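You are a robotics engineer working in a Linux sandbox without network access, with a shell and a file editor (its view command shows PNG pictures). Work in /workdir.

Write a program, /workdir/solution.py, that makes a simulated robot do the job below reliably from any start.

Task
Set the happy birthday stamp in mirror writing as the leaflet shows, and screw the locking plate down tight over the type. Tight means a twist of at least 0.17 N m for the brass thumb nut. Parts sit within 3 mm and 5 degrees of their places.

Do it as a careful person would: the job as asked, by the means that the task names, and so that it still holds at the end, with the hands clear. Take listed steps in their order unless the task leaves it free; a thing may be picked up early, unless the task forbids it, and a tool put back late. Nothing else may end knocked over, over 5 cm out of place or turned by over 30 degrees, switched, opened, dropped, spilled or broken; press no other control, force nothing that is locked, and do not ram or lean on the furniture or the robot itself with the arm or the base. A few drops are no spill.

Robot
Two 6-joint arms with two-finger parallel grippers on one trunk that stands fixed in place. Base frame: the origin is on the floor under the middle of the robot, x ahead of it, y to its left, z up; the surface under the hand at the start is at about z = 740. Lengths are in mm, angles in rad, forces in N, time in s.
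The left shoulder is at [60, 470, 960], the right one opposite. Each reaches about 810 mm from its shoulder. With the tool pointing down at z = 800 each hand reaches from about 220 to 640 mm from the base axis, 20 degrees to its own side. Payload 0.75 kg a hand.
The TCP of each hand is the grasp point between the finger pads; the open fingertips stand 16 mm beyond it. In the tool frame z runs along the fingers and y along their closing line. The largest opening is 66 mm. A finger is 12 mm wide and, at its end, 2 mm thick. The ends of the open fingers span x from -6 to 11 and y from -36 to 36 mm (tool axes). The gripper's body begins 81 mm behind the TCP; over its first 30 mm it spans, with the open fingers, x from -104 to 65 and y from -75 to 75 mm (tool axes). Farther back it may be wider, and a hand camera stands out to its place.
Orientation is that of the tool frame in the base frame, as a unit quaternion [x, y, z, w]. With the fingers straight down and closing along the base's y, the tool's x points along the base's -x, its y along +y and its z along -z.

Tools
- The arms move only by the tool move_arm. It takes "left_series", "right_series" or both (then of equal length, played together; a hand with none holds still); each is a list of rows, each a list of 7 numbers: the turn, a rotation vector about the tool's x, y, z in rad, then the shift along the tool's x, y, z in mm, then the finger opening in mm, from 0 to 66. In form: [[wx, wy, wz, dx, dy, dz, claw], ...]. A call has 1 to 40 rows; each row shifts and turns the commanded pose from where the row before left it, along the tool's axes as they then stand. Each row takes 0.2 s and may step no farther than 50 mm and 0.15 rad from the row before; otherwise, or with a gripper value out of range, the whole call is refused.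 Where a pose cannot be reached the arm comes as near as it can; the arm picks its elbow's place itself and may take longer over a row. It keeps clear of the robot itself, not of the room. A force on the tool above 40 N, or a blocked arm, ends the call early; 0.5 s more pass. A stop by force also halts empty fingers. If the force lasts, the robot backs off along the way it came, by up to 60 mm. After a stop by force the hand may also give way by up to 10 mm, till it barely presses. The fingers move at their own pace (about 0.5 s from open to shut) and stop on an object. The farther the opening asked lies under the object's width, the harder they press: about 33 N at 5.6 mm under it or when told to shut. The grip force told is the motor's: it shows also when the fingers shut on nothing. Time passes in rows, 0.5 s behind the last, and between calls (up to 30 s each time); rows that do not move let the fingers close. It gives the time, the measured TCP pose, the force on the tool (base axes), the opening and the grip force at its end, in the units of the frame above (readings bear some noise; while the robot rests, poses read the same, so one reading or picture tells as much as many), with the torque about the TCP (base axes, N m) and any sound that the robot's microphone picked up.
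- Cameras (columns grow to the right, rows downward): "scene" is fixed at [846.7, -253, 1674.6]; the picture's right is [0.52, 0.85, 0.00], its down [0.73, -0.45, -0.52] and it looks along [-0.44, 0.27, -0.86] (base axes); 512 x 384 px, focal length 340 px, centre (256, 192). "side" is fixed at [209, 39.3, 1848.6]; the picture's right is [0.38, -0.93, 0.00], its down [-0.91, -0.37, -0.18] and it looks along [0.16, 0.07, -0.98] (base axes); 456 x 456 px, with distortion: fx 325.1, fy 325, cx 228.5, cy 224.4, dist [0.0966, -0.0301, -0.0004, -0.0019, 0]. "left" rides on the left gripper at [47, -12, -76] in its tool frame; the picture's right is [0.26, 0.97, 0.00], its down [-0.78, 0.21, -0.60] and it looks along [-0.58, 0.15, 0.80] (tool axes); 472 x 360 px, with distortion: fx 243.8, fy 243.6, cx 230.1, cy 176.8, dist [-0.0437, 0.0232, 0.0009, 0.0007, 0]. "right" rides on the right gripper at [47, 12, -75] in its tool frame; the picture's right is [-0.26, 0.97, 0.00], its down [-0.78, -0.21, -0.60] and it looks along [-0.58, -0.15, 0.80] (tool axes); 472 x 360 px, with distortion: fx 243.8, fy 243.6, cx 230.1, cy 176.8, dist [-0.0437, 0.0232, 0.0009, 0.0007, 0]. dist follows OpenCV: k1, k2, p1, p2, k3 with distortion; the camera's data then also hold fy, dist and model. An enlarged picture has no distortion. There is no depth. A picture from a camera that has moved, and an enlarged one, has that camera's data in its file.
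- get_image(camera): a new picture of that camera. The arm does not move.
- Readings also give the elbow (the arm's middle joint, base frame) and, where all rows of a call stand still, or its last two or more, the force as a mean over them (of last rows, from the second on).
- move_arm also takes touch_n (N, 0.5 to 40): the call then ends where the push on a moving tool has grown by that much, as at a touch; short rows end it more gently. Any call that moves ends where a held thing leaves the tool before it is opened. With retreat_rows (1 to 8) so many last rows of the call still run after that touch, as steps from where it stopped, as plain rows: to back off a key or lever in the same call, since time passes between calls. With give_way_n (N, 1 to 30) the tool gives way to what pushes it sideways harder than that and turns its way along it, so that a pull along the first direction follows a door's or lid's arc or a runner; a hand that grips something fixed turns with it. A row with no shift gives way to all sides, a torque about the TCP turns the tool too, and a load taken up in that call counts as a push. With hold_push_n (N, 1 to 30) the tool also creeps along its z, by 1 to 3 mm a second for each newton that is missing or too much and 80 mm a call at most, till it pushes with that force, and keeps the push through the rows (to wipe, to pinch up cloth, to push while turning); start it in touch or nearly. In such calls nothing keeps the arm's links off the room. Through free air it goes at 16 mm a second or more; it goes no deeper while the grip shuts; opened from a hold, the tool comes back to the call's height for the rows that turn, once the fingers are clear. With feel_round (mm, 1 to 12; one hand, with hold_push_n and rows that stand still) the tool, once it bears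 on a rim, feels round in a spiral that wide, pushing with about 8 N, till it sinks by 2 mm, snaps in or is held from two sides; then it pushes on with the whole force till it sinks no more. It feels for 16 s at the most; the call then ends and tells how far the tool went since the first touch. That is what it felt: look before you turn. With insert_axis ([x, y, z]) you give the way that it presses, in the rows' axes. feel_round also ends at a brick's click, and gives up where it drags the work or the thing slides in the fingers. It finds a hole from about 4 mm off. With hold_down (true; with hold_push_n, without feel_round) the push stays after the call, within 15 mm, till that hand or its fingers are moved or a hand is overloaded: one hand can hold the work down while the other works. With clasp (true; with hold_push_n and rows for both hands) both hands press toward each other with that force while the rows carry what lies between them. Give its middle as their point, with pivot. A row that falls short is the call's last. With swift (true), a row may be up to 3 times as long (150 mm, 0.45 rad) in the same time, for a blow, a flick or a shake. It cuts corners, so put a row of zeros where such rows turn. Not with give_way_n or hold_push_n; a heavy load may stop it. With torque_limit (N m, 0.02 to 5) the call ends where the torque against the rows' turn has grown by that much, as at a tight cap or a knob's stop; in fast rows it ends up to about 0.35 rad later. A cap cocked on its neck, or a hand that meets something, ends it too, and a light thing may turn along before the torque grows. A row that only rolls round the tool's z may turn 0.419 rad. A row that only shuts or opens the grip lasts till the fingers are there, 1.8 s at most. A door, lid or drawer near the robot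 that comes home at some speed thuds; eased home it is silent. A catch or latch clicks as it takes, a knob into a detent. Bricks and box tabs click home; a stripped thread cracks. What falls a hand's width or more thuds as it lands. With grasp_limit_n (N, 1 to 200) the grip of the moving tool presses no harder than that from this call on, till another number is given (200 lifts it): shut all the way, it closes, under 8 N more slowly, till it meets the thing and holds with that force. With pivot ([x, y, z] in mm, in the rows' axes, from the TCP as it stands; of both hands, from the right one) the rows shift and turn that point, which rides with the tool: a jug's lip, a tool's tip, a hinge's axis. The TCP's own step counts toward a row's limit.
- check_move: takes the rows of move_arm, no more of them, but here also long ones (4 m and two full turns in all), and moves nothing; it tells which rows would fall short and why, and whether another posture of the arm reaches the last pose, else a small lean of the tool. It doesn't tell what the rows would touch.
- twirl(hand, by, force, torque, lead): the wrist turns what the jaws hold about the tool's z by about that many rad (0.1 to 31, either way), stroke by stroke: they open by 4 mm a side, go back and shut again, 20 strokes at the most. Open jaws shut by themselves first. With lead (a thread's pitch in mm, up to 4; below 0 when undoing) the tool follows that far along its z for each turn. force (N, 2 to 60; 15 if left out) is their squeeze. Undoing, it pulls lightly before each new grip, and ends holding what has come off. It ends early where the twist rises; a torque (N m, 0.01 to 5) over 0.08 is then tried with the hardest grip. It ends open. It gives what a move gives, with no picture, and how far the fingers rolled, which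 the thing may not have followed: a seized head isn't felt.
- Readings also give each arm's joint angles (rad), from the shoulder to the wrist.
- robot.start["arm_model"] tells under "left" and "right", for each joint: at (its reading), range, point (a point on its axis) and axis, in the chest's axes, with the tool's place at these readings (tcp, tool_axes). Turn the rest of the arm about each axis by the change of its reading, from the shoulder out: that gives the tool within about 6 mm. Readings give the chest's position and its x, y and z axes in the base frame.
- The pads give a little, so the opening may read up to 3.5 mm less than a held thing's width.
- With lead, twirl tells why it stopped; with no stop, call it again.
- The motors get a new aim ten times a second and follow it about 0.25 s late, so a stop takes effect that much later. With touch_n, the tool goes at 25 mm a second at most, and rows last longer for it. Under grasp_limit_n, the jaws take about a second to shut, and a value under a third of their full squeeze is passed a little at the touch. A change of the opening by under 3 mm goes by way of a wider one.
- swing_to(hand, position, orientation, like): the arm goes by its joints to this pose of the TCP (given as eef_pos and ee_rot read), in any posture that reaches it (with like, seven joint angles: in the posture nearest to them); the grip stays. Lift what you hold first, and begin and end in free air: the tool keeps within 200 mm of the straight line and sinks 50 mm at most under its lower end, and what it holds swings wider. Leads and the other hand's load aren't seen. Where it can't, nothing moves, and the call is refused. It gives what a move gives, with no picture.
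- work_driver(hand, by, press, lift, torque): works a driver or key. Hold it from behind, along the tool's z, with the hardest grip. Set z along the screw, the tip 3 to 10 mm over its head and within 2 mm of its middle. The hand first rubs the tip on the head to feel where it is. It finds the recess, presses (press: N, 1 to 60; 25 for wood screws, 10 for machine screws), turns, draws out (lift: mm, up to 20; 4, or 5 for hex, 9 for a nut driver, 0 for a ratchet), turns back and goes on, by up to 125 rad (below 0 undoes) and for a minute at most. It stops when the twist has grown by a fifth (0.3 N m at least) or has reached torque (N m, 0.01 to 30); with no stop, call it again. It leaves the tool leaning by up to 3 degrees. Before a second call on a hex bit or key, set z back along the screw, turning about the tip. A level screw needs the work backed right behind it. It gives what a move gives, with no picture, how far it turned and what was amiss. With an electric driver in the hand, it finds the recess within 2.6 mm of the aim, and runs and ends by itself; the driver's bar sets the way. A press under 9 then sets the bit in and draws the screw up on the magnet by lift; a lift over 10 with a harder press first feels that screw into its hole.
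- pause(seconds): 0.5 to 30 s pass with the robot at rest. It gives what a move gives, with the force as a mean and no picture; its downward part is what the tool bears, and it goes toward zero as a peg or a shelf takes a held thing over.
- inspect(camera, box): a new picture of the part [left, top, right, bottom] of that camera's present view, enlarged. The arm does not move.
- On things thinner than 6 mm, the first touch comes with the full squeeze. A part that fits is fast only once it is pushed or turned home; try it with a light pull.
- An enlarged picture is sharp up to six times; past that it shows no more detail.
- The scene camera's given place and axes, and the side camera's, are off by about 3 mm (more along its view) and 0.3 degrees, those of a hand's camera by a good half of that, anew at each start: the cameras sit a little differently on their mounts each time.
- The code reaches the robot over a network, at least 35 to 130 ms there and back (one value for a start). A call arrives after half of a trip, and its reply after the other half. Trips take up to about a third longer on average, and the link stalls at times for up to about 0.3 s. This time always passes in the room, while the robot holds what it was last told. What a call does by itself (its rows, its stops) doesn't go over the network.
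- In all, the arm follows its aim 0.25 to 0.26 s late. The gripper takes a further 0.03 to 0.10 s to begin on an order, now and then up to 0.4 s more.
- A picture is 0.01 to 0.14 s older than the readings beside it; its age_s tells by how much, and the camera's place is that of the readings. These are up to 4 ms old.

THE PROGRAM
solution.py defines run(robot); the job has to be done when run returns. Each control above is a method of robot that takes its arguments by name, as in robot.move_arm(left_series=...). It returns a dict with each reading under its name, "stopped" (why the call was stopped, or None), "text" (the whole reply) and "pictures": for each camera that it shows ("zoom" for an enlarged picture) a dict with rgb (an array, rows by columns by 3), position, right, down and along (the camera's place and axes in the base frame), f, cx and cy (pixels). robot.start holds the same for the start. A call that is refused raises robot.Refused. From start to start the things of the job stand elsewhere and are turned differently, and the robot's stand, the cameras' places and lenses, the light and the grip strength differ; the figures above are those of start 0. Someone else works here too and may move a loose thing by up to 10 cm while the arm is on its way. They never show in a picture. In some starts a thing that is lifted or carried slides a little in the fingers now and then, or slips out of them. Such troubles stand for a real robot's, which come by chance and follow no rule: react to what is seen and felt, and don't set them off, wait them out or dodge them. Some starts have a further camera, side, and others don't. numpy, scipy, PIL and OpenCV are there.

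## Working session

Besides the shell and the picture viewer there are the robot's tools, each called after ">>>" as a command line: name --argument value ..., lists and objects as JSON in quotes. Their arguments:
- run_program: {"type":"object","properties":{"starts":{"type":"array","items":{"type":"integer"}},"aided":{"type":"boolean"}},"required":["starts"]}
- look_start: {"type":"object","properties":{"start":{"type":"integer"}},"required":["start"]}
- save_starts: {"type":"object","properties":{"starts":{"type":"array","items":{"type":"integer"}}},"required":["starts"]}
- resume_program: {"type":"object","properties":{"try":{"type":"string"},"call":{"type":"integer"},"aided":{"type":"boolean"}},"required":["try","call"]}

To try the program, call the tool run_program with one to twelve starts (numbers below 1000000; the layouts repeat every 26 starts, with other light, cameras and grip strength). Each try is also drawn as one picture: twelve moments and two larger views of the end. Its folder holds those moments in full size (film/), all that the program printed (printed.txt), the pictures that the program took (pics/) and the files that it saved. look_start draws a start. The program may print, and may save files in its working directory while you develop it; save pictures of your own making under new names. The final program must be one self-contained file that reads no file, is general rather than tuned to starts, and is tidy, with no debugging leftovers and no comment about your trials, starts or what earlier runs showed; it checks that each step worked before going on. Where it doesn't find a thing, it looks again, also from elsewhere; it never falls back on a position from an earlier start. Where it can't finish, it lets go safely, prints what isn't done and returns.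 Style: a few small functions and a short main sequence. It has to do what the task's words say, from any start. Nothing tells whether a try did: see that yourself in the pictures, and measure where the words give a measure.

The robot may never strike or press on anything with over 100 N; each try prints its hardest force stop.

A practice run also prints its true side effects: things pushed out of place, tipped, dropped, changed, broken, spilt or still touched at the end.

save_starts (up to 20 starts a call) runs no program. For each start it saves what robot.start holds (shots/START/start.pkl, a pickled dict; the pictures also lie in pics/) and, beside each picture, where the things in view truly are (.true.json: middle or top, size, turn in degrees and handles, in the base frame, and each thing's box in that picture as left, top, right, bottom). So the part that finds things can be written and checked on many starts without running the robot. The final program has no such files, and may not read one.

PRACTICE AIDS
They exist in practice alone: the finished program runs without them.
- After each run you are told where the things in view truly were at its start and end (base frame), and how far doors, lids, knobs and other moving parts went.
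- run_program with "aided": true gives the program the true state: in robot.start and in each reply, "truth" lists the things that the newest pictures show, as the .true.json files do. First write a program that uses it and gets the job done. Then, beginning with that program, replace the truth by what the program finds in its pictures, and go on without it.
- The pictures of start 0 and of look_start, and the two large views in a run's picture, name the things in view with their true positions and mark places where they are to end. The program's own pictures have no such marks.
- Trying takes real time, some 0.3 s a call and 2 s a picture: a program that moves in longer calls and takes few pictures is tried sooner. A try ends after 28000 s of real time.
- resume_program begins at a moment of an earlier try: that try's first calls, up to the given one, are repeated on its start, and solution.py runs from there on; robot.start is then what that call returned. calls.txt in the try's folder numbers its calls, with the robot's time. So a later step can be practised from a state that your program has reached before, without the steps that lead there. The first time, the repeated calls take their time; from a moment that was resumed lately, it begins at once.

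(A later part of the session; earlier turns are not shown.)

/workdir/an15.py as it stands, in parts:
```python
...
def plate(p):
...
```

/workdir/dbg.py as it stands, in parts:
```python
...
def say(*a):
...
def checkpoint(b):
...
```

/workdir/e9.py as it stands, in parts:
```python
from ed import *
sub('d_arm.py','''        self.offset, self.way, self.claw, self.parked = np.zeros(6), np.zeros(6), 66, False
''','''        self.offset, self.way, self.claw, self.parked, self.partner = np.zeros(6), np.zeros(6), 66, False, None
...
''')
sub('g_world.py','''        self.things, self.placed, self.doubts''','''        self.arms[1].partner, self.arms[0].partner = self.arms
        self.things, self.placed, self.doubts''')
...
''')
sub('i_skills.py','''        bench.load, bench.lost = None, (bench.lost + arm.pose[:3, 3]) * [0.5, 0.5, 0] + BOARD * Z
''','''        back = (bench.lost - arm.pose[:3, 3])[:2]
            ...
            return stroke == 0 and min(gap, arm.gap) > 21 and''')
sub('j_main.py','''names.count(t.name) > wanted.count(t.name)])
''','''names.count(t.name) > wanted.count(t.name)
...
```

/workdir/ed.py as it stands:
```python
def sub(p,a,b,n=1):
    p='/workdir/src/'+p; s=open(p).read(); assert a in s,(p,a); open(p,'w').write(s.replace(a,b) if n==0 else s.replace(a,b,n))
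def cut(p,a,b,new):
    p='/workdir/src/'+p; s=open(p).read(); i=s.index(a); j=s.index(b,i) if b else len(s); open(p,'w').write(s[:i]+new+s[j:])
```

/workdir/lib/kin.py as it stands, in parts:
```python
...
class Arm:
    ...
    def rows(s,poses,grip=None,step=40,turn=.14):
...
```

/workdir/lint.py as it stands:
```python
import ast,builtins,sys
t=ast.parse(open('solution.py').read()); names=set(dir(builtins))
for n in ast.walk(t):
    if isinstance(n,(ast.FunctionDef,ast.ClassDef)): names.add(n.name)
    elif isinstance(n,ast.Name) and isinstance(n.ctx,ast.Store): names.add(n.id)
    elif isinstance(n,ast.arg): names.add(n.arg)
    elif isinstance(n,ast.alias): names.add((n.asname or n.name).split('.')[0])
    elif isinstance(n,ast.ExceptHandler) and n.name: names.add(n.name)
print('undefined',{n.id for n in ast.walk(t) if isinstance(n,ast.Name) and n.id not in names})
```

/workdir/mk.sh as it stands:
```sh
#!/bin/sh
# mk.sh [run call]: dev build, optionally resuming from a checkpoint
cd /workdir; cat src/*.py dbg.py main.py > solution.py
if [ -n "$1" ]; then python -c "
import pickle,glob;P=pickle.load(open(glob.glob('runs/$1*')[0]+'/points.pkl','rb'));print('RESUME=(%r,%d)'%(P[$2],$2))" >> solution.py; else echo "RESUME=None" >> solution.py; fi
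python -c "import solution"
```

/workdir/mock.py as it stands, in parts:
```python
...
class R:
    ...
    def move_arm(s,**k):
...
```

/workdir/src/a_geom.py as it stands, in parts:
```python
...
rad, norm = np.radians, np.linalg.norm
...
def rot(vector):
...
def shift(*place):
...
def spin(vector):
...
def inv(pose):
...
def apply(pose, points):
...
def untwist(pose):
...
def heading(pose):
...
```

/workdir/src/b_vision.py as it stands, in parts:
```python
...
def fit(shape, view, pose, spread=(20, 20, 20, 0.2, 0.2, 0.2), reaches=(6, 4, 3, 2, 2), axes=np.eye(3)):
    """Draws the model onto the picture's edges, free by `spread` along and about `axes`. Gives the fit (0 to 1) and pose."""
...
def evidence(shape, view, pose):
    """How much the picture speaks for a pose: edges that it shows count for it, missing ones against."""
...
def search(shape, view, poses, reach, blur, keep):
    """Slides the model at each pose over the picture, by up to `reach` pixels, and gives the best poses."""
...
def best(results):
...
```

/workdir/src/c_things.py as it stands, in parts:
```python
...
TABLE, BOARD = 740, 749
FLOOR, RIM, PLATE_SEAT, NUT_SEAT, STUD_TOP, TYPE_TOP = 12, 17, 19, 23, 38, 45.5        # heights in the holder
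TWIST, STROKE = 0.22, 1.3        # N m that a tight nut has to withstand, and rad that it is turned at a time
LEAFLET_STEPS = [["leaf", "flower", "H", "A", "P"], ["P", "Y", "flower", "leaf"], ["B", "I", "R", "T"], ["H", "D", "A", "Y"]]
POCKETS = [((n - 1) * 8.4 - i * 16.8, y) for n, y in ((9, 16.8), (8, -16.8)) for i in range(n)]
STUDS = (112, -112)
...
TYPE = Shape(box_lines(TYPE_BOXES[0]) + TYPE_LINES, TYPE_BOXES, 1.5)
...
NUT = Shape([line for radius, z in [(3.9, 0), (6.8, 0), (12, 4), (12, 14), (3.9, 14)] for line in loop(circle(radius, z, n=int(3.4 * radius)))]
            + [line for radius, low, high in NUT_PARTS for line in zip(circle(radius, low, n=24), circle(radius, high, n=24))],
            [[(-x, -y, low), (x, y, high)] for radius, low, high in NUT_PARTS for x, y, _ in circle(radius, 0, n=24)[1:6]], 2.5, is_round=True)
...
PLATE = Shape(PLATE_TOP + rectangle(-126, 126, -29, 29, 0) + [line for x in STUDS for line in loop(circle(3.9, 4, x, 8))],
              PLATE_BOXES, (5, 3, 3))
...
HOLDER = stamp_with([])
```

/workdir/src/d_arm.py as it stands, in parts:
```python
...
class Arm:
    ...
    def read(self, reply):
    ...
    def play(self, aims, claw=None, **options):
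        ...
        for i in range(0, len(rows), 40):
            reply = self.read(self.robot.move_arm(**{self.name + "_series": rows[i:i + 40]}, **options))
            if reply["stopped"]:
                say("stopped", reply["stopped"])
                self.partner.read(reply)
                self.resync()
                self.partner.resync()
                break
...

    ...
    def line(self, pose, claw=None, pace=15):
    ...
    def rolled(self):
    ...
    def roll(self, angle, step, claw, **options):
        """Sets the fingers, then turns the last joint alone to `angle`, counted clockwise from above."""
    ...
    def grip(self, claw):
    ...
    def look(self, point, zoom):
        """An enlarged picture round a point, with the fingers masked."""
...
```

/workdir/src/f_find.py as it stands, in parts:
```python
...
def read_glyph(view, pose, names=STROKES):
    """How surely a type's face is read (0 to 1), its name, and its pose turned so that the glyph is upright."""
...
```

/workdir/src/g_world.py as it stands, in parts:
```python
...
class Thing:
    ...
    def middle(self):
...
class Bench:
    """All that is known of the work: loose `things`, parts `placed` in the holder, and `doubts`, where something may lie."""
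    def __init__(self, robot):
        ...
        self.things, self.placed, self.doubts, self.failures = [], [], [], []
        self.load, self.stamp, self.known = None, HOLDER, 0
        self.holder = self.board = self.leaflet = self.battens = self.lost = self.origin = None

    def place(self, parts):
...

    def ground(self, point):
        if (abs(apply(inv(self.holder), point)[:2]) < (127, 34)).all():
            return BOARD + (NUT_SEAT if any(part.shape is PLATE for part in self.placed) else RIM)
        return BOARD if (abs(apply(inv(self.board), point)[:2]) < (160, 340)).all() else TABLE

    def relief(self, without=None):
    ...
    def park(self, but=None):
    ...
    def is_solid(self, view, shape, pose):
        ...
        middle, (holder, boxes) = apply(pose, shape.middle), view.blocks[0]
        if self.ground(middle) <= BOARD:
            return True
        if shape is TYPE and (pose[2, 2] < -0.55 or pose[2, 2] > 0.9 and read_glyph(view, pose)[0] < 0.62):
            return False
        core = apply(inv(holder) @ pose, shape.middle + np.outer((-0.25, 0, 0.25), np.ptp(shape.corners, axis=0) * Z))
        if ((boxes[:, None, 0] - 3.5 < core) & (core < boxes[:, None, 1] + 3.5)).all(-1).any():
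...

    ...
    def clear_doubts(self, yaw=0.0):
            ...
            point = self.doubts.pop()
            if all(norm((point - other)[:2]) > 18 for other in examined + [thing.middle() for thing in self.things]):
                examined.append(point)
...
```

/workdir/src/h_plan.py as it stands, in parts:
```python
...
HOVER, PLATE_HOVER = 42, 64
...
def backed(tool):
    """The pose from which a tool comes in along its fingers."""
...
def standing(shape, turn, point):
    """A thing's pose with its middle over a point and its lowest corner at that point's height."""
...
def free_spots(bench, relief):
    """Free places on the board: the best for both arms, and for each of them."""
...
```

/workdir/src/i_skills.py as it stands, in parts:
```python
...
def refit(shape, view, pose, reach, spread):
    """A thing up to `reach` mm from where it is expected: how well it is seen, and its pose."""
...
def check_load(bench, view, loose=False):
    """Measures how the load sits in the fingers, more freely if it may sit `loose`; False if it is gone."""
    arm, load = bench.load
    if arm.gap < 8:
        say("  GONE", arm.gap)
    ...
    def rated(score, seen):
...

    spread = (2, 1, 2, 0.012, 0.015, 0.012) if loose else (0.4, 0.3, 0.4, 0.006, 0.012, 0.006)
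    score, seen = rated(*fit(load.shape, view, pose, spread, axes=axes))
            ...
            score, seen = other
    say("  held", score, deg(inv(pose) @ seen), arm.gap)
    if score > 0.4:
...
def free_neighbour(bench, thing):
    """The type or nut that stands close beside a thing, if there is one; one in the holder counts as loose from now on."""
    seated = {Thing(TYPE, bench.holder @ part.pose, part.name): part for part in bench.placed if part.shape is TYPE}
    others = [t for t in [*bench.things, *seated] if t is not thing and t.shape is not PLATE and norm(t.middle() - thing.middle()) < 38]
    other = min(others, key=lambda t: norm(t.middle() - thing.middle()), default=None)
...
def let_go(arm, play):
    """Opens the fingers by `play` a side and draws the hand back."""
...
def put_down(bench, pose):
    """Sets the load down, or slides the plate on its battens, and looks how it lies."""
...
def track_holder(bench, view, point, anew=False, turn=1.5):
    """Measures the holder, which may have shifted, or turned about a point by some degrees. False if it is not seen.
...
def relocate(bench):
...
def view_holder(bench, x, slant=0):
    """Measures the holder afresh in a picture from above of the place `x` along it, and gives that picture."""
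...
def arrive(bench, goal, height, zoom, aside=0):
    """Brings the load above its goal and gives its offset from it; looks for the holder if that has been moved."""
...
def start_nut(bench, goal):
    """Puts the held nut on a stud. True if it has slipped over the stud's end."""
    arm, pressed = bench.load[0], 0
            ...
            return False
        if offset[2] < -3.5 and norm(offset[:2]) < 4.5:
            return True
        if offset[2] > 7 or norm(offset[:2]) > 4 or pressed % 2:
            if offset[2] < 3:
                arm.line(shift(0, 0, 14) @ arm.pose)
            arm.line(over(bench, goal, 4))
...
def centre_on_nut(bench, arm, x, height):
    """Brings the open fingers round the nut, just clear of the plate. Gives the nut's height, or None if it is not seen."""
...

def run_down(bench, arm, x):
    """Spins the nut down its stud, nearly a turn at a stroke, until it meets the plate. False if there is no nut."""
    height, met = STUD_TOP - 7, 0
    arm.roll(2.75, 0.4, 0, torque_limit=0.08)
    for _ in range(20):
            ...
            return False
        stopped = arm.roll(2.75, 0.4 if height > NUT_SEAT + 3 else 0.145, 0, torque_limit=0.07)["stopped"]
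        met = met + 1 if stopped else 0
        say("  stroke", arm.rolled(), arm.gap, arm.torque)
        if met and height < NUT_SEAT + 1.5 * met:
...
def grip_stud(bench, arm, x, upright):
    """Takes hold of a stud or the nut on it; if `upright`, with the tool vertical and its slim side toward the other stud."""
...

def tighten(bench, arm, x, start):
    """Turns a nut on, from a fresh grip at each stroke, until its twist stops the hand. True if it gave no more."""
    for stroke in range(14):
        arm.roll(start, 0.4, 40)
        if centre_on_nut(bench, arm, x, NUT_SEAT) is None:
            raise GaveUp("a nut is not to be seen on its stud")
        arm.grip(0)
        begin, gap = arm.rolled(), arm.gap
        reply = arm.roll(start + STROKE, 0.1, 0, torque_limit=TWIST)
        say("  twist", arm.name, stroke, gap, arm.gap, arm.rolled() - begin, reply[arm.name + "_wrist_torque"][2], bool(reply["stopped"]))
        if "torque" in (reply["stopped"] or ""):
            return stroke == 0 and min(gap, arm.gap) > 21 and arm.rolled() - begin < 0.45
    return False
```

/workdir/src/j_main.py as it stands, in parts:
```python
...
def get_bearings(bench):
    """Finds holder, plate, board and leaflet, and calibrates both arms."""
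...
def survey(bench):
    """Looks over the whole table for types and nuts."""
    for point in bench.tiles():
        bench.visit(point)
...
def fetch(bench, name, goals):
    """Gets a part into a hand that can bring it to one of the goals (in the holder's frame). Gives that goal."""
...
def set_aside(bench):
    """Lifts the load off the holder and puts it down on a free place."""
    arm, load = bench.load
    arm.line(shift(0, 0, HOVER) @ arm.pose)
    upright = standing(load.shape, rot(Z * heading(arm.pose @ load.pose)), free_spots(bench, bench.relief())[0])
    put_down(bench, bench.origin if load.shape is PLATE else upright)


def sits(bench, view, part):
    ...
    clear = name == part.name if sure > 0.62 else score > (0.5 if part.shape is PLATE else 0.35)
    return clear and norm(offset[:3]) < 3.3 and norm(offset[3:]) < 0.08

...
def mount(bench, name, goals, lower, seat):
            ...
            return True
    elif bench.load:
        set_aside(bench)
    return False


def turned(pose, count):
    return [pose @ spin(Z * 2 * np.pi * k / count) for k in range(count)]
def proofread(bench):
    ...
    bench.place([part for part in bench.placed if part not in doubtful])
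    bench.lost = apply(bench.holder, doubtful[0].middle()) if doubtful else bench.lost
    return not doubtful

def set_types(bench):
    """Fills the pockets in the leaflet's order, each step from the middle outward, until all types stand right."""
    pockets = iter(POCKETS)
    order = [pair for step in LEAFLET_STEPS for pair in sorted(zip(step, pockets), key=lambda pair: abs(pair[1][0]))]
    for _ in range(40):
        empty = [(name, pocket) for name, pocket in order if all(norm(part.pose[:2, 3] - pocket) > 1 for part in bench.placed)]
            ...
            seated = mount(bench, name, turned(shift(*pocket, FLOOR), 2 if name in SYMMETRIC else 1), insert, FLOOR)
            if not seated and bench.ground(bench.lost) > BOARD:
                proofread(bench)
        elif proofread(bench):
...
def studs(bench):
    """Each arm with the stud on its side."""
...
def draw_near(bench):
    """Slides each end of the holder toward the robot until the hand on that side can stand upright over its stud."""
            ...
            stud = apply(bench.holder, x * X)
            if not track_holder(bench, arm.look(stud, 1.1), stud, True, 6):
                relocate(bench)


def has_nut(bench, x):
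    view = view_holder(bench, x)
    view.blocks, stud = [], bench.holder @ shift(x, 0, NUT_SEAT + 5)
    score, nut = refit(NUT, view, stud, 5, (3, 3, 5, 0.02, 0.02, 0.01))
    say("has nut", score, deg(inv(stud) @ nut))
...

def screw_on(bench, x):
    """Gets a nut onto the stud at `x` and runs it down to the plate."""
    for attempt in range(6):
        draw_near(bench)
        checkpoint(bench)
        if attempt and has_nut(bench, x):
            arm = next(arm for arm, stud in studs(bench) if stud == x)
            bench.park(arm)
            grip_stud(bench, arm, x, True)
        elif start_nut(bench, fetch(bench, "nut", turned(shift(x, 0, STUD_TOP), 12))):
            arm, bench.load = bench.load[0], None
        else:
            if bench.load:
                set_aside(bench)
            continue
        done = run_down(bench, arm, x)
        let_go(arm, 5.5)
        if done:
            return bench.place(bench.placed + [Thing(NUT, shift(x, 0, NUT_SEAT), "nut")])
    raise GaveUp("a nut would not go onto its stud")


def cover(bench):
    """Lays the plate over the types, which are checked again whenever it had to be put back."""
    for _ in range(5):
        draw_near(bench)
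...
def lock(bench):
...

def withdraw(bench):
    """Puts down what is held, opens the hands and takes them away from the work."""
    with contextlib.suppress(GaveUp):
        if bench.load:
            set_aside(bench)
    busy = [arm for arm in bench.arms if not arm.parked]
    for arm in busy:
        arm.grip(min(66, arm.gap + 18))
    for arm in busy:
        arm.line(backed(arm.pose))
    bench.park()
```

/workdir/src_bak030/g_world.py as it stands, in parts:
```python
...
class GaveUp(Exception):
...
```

View /workdir/v/a.png

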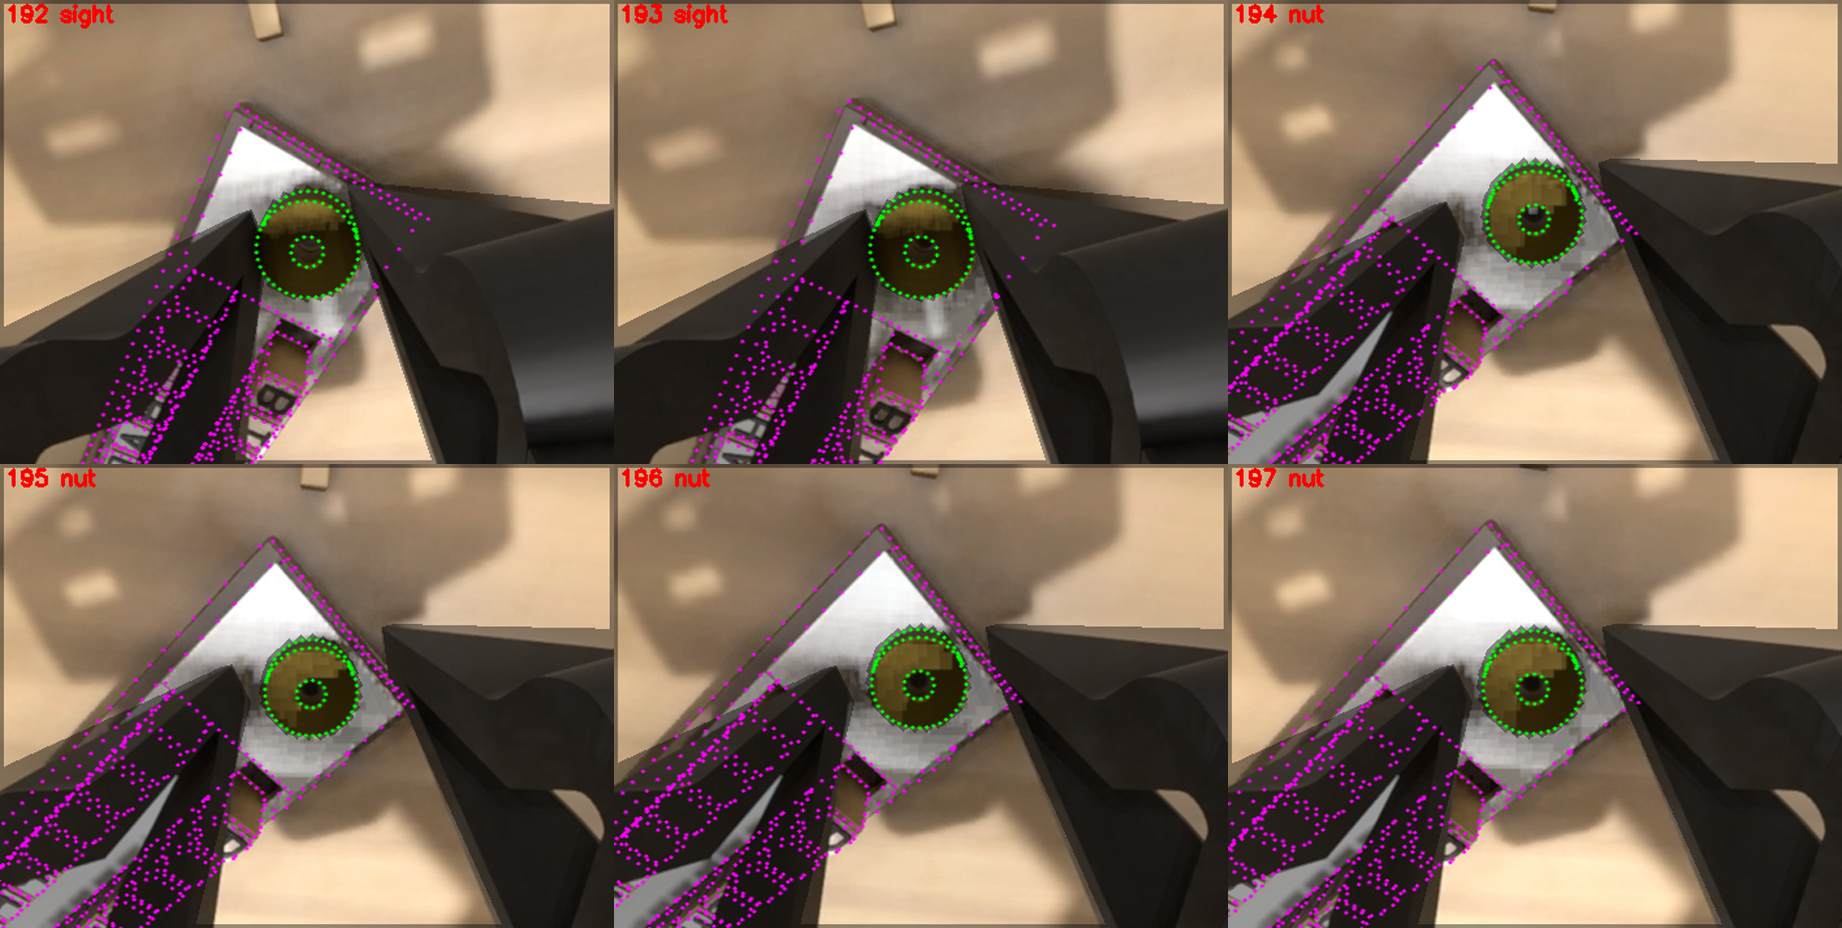

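```bash
cd /workdir; cat > p40.py <<'E'
from ed import *
# in-hand pose
cut('i_skills.py','    spread = (2, 1, 2, 0.012, 0.015, 0.012) if loose','    say("  held"','''    def merit(found):
        return evidence(load.shape, view, found[1]) - min(1000 * norm(untwist(inv(pose) @ found[1])[3:]) ** 2, 30)

    spread = (2, 1, 2, 0.012, 0.015, 0.012) if loose else (0.4, 0.3, 0.4, 0.006, 0.012, 0.006)
    score, seen = rated(*fit(load.shape, view, pose, spread, axes=axes))
    if score < 0.45 or loose:
        angles = np.arange(-24, 25, 1.5 if load.shape is PLATE else 4) if score < 0.45 else [0]
        poses = search(load.shape, view, [pivot @ spin(Y * angle) @ inv(pivot) @ pose for angle in rad(angles)], 32, 4, 4)
        others = [rated(*fit(load.shape, view, p, (3, 3, 3, 0.012, 0.04, 0.012), axes=axes)) for p in poses]
        others = [(s, p) for s, p in others if s > max(score + 0.1 * (not loose), 0.5) and abs((p - pose)[:3, 3] @ axes[:, 1]) < 3]
        score, seen = max([(score, seen)] + others, key=merit)
''')
# a readable face is a real type
sub('g_world.py','''        if self.ground(middle) <= BOARD:
            return True
        if shape is TYPE and (pose[2, 2] < -0.55 or pose[2, 2] > 0.9 and read_glyph(view, pose)[0] < 0.62):
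            return False
''','''        if self.ground(middle) <= BOARD or shape is TYPE and read_glyph(view, pose)[0] > 0.62:
            return True
        if shape is TYPE and not -0.55 < pose[2, 2] < 0.9:
            return False
''')
sub('g_world.py','[:2]) > 18 for other in examined','[:2]) > 14 for other in examined')
sub('j_main.py','    return clear and norm(offset[:3]) < 3.3 and norm(offset[3:]) < 0.08','    return clear and norm(offset[:2]) < 2.6 and abs(offset[2]) < 4.8 and norm(offset[3:]) < 0.08')
sub('j_main.py','''    bench.lost = apply(bench.holder, doubtful[0].middle()) if doubtful else bench.lost
''','''    for part in doubtful:
        bench.lost = apply(bench.holder, part.middle())
        bench.doubts.append(bench.lost)
''')
sub('j_main.py','''    elif bench.load:
        set_aside(bench)
    return False
''','''    elif bench.load:
        set_aside(bench)
    if load.shape is TYPE:
        bench.doubts.append(apply(bench.holder @ goal, TYPE.middle))
    return False
''')
sub('j_main.py','''    pockets = iter(POCKETS)
    order = [pair for step in LEAFLET_STEPS for pair in sorted(zip(step, pockets), key=lambda pair: abs(pair[1][0]))]
''','''    pockets = iter(POCKETS)
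    order = [pair for step in LEAFLET_STEPS for pair in sorted(zip(step, pockets), key=lambda pair: abs(apply(bench.holder, (*pair[1], 0))[1]))]
''')
sub('j_main.py','each step from the middle outward,','each step from between the arms outward,')
sub('j_main.py','''            if not seated and bench.ground(bench.lost) > BOARD:
''','''            if not seated:
''')
sub('j_main.py','''            if not track_holder(bench, arm.look(stud, 1.1), stud, True, 6):
                relocate(bench)

''','''            if not track_holder(bench, arm.look(stud, 1.1), stud, True, 6):
                relocate(bench)
            for thing in list(bench.things):
                if thing.shape is not PLATE and (abs(apply(inv(bench.holder), thing.middle())[:2]) < (141, 49)).all():
                    bench.things.remove(thing)
                    bench.lost = thing.middle() - 25 * X

''')
sub('i_skills.py','for part in bench.placed if part.shape is TYPE}\n','for part in bench.placed if not bench.covered()}\n')
sub('g_world.py','''    def ground(self, point):''','''    def covered(self):
        return any(part.shape is PLATE for part in self.placed)

    def ground(self, point):''')
sub('g_world.py','(NUT_SEAT if any(part.shape is PLATE for part in self.placed) else RIM)','(NUT_SEAT if self.covered() else RIM)')
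sub('i_skills.py','''    arm, load = bench.load
    offset, gate = arrive(bench, goal, PLATE_HOVER''','''    if len(bench.placed) < len(POCKETS):
        return False
    arm, load = bench.load
    offset, gate = arrive(bench, goal, PLATE_HOVER''')
sub('i_skills.py','0.4 if height > NUT_SEAT + 3 else 0.145, 0, torque_limit=0.07)','0.4 if height > NUT_SEAT + 3 and not stops else 0.145, 0, torque_limit=0.07)')
sub('i_skills.py','    height, met = STUD_TOP - 7, 0\n','    height, stops, met = STUD_TOP - 7, 0, 0\n')
sub('i_skills.py','        met = met + 1 if stopped else 0\n','        stops, met = (stops + 1, met + 1) if stopped else (stops, 0)\n')
cut('i_skills.py','def tighten(',None,'''def tighten(bench, arm, x, start):
    """Turns a nut on, from a fresh grip at each stroke, until its twist stops the hand, which keeps hold. True if it gave no more."""
    for stroke in range(40):
        arm.roll(start, 0.4, 40)
        if centre_on_nut(bench, arm, x, NUT_SEAT) is None:
            raise GaveUp("a nut is not to be seen on its stud")
        arm.grip(0)
        begin, gap = arm.rolled(), arm.gap
        if gap > 21:
            reply = arm.roll(start + STROKE, 0.1, 0, torque_limit=TWIST)
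            say("  twist", arm.name, stroke, gap, arm.gap, arm.rolled() - begin, reply[arm.name + "_wrist_torque"][2], bool(reply["stopped"]))
            if arm.partner.gap < 21:
                raise GaveUp("the holder got away")
            if "torque" in (reply["stopped"] or "") and arm.gap > 21:
                return stroke == 0 and arm.rolled() - begin < 0.45
    raise GaveUp("a nut does not get tight")
''')
sub('d_arm.py','''            reply = self.read(self.robot.move_arm(**{self.name + "_series": rows[i:i + 40]}, **options))
            if reply["stopped"]:
                say("stopped", reply["stopped"])
                self.partner.read(reply)
''','''            reply = self.partner.read(self.read(self.robot.move_arm(**{self.name + "_series": rows[i:i + 40]}, **options)))
            if reply["stopped"]:
                say("stopped", reply["stopped"])
''')
E
python p40.py; grep -n "partner" src/*.py
```

```text
src/d_arm.py:25:        self.offset, self.way, self.claw, self.parked, self.partner = np.zeros(6), np.zeros(6), 66, False, None
src/d_arm.py:82:            reply = self.partner.read(self.read(self.robot.move_arm(**{self.name + "_series": rows[i:i + 40]}, **options)))
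src/d_arm.py:86:                self.partner.resync()
src/g_world.py:37:        self.arms[1].partner, self.arms[0].partner = self.arms
src/i_skills.py:430:            if arm.partner.gap < 21:
```

```bash
cd /workdir; cat > p41.py <<'E'
from ed import *
cut('j_main.py','def screw_on(','def cover(','''def screw_on(bench, x):
    """Gets a nut onto the stud at `x` and runs it down to the plate."""
    bench.place([part for part in bench.placed if part.shape is not NUT or part.pose[0, 3] != x])
    for _ in range(6):
        draw_near(bench)
        checkpoint(bench)
        if x in bench.begun and has_nut(bench, x):
            arm = next(arm for arm, stud in studs(bench) if stud == x)
            bench.park(arm)
            grip_stud(bench, arm, x, True)
        else:
            goal = fetch(bench, "nut", turned(shift(x, 0, STUD_TOP), 12))
            arm, bench.begun = bench.load[0], bench.begun | {x}
            if not start_nut(bench, goal):
                set_aside(bench)
                continue
        bench.load = None
        done = run_down(bench, arm, x)
        let_go(arm, 5.5)
        if done:
            return bench.place(bench.placed + [Thing(NUT, shift(x, 0, NUT_SEAT), "nut")])
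    raise GaveUp("a nut would not go onto its stud")


''')
sub('j_main.py','''    """Lifts the load off the holder and puts it down on a free place."""
    arm, load = bench.load
    arm.line(shift(0, 0, HOVER) @ arm.pose)
    upright = standing(load.shape, rot(Z * heading(arm.pose @ load.pose)), free_spots(bench, bench.relief())[0])
    put_down(bench, bench.origin if load.shape is PLATE else upright)
''','''    """Lifts the load, if there is one, off the holder and puts it down on a free place."""
    if bench.load:
        arm, load = bench.load
        arm.line(shift(0, 0, HOVER) @ arm.pose)
        upright = standing(load.shape, rot(Z * heading(arm.pose @ load.pose)), free_spots(bench, bench.relief())[0])
        put_down(bench, bench.origin if load.shape is PLATE else upright)
''')
sub('j_main.py','''    elif bench.load:
        set_aside(bench)
    if load''','''    set_aside(bench)
    if load''')
sub('g_world.py','self.load, self.stamp, self.known = None, HOLDER, 0','self.load, self.stamp, self.known, self.begun = None, HOLDER, 0, set()')
sub('j_main.py','''    """Looks over the whole table for types and nuts."""
''','''    """Looks over the whole table afresh for types and nuts."""
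    bench.things, bench.failures = [thing for thing in bench.things if thing.shape is PLATE], []
''')
cut('j_main.py','def withdraw(',None,'''def withdraw(bench):
    """Puts down what is held, opens the hands and takes them away from the work."""
    with contextlib.suppress(Exception):
        set_aside(bench)
    bench.load, low = None, [arm for arm in bench.arms if arm.pose[2, 3] < BOARD + 70]
    for arm in low:
        arm.grip(min(66, arm.gap + 18))
    for arm in low:
        arm.line(backed(arm.pose))
    if bench.board is not None:
        bench.park()


def work(bench):
    """Does what is still to be done."""
    if bench.board is None:
        get_bearings(bench)
    else:
        view_holder(bench, 0)
    if len(bench.placed) < len(POCKETS) + 1 + len(STUDS):
        survey(bench)
    if not bench.covered():
        set_types(bench)
        cover(bench)
    for x in sorted(STUDS, key=lambda x: x not in bench.begun):
        screw_on(bench, x)
    lock(bench)
''')
E
python p41.py
cat > main.py <<'E'
@dev
def run(robot):
    import traceback
    bench=Bench(robot)
    for _ in range(4):
        try:
            work(bench)
            print("DONE")
            return
        except GaveUp as why:
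            say("GAVEUP",why); print("GAVEUP",why)
        except Exception:
            say("GAVEUP",traceback.format_exc()); print(TEXT[-1][-260:])
        finally:
            withdraw(bench)
E
./mk.sh; python lint.py; sed -n '/^def mount/,/^def turned/p' src/j_main.py
```

```text
undefined set()
def mount(bench, name, goals, lower, seat):
    """Brings a part over one of its goals and `lower`s it there. True if it ends in its place, at the height `seat`."""
    checkpoint(bench)
    goal = fetch(bench, name, goals)
    arm, load = bench.load
    if lower(bench, goal):
        part, bench.load = Thing(load.shape, shift(*goal[:2, 3], seat), name), None
        let_go(arm, 5.5)
        if is_seated(bench, arm, part):
            bench.place(bench.placed + [part])
            return True
    set_aside(bench)
    if load.shape is TYPE:
        bench.doubts.append(apply(bench.holder @ goal, TYPE.middle))
    return False


def turned(pose, count):
```

```bash
cd /workdir; cat > p42.py <<'E'
from ed import *
cut('j_main.py','def has_nut(','def cover(','''def nut_height(bench, x):
    """How high a nut sits on the stud at `x`, or None if there is none."""
    view = view_holder(bench, x)
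    view.blocks = []
    score, nut = best(refit(NUT, view, bench.holder @ shift(x, 0, NUT_SEAT + up), 5, (3, 3, 5, 0.02, 0.02, 0.01)) for up in (0, 7))
    place = (inv(bench.holder) @ nut)[:3, 3]
    say("has nut", score, place)
    return place[2] if score > 0.35 and norm(place[:2] - (x, 0)) < 5 else None


def screw_on(bench, x):
    """Gets a nut onto the stud at `x` and runs it down to the plate."""
    bench.place([part for part in bench.placed if part.shape is not NUT or part.pose[0, 3] != x])
    for _ in range(6):
        draw_near(bench)
        checkpoint(bench)
        height = nut_height(bench, x) if x in bench.begun else None
        if height is None:
            goal = fetch(bench, "nut", turned(shift(x, 0, STUD_TOP), 12))
            arm, height, bench.begun = bench.load[0], STUD_TOP - 7, bench.begun | {x}
            if not start_nut(bench, goal):
                set_aside(bench)
                continue
        else:
            arm = next(arm for arm, stud in studs(bench) if stud == x)
            bench.park(arm)
            grip_stud(bench, arm, x, True)
        down = run_down(bench, arm, x, height)
        let_go(arm, 5.5)
        if down:
            return bench.place(bench.placed + [Thing(NUT, shift(x, 0, NUT_SEAT), "nut")])
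    raise GaveUp("a nut would not go onto its stud")


''')
sub('i_skills.py','''def run_down(bench, arm, x):''','''def run_down(bench, arm, x, height):''')
sub('i_skills.py','''    height, stops, met = STUD_TOP - 7, 0, 0
    arm.roll(2.75, 0.4, 0, torque_limit=0.08)
''','''    stops = met = 0
''')
sub('i_skills.py','''        if offset[2] < -3.5 and norm(offset[:2]) < 4.5:
            return True
''','''        if offset[2] < -3.5 and norm(offset[:2]) < 4.5:
            arm.roll(2.75, 0.4, 0, torque_limit=0.08)
            bench.load = None
            return True
''')
sub('i_skills.py','''"""Puts the held nut on a stud. True if it has slipped over the stud's end."""''','''"""Puts the held nut on a stud and gives it a first turn. True if it has slipped over the stud's end."""''')
E
python p42.py; ./mk.sh; python lint.py; rm -rf src_bak040; cp -r src src_bak040
```

```text
undefined set()
```

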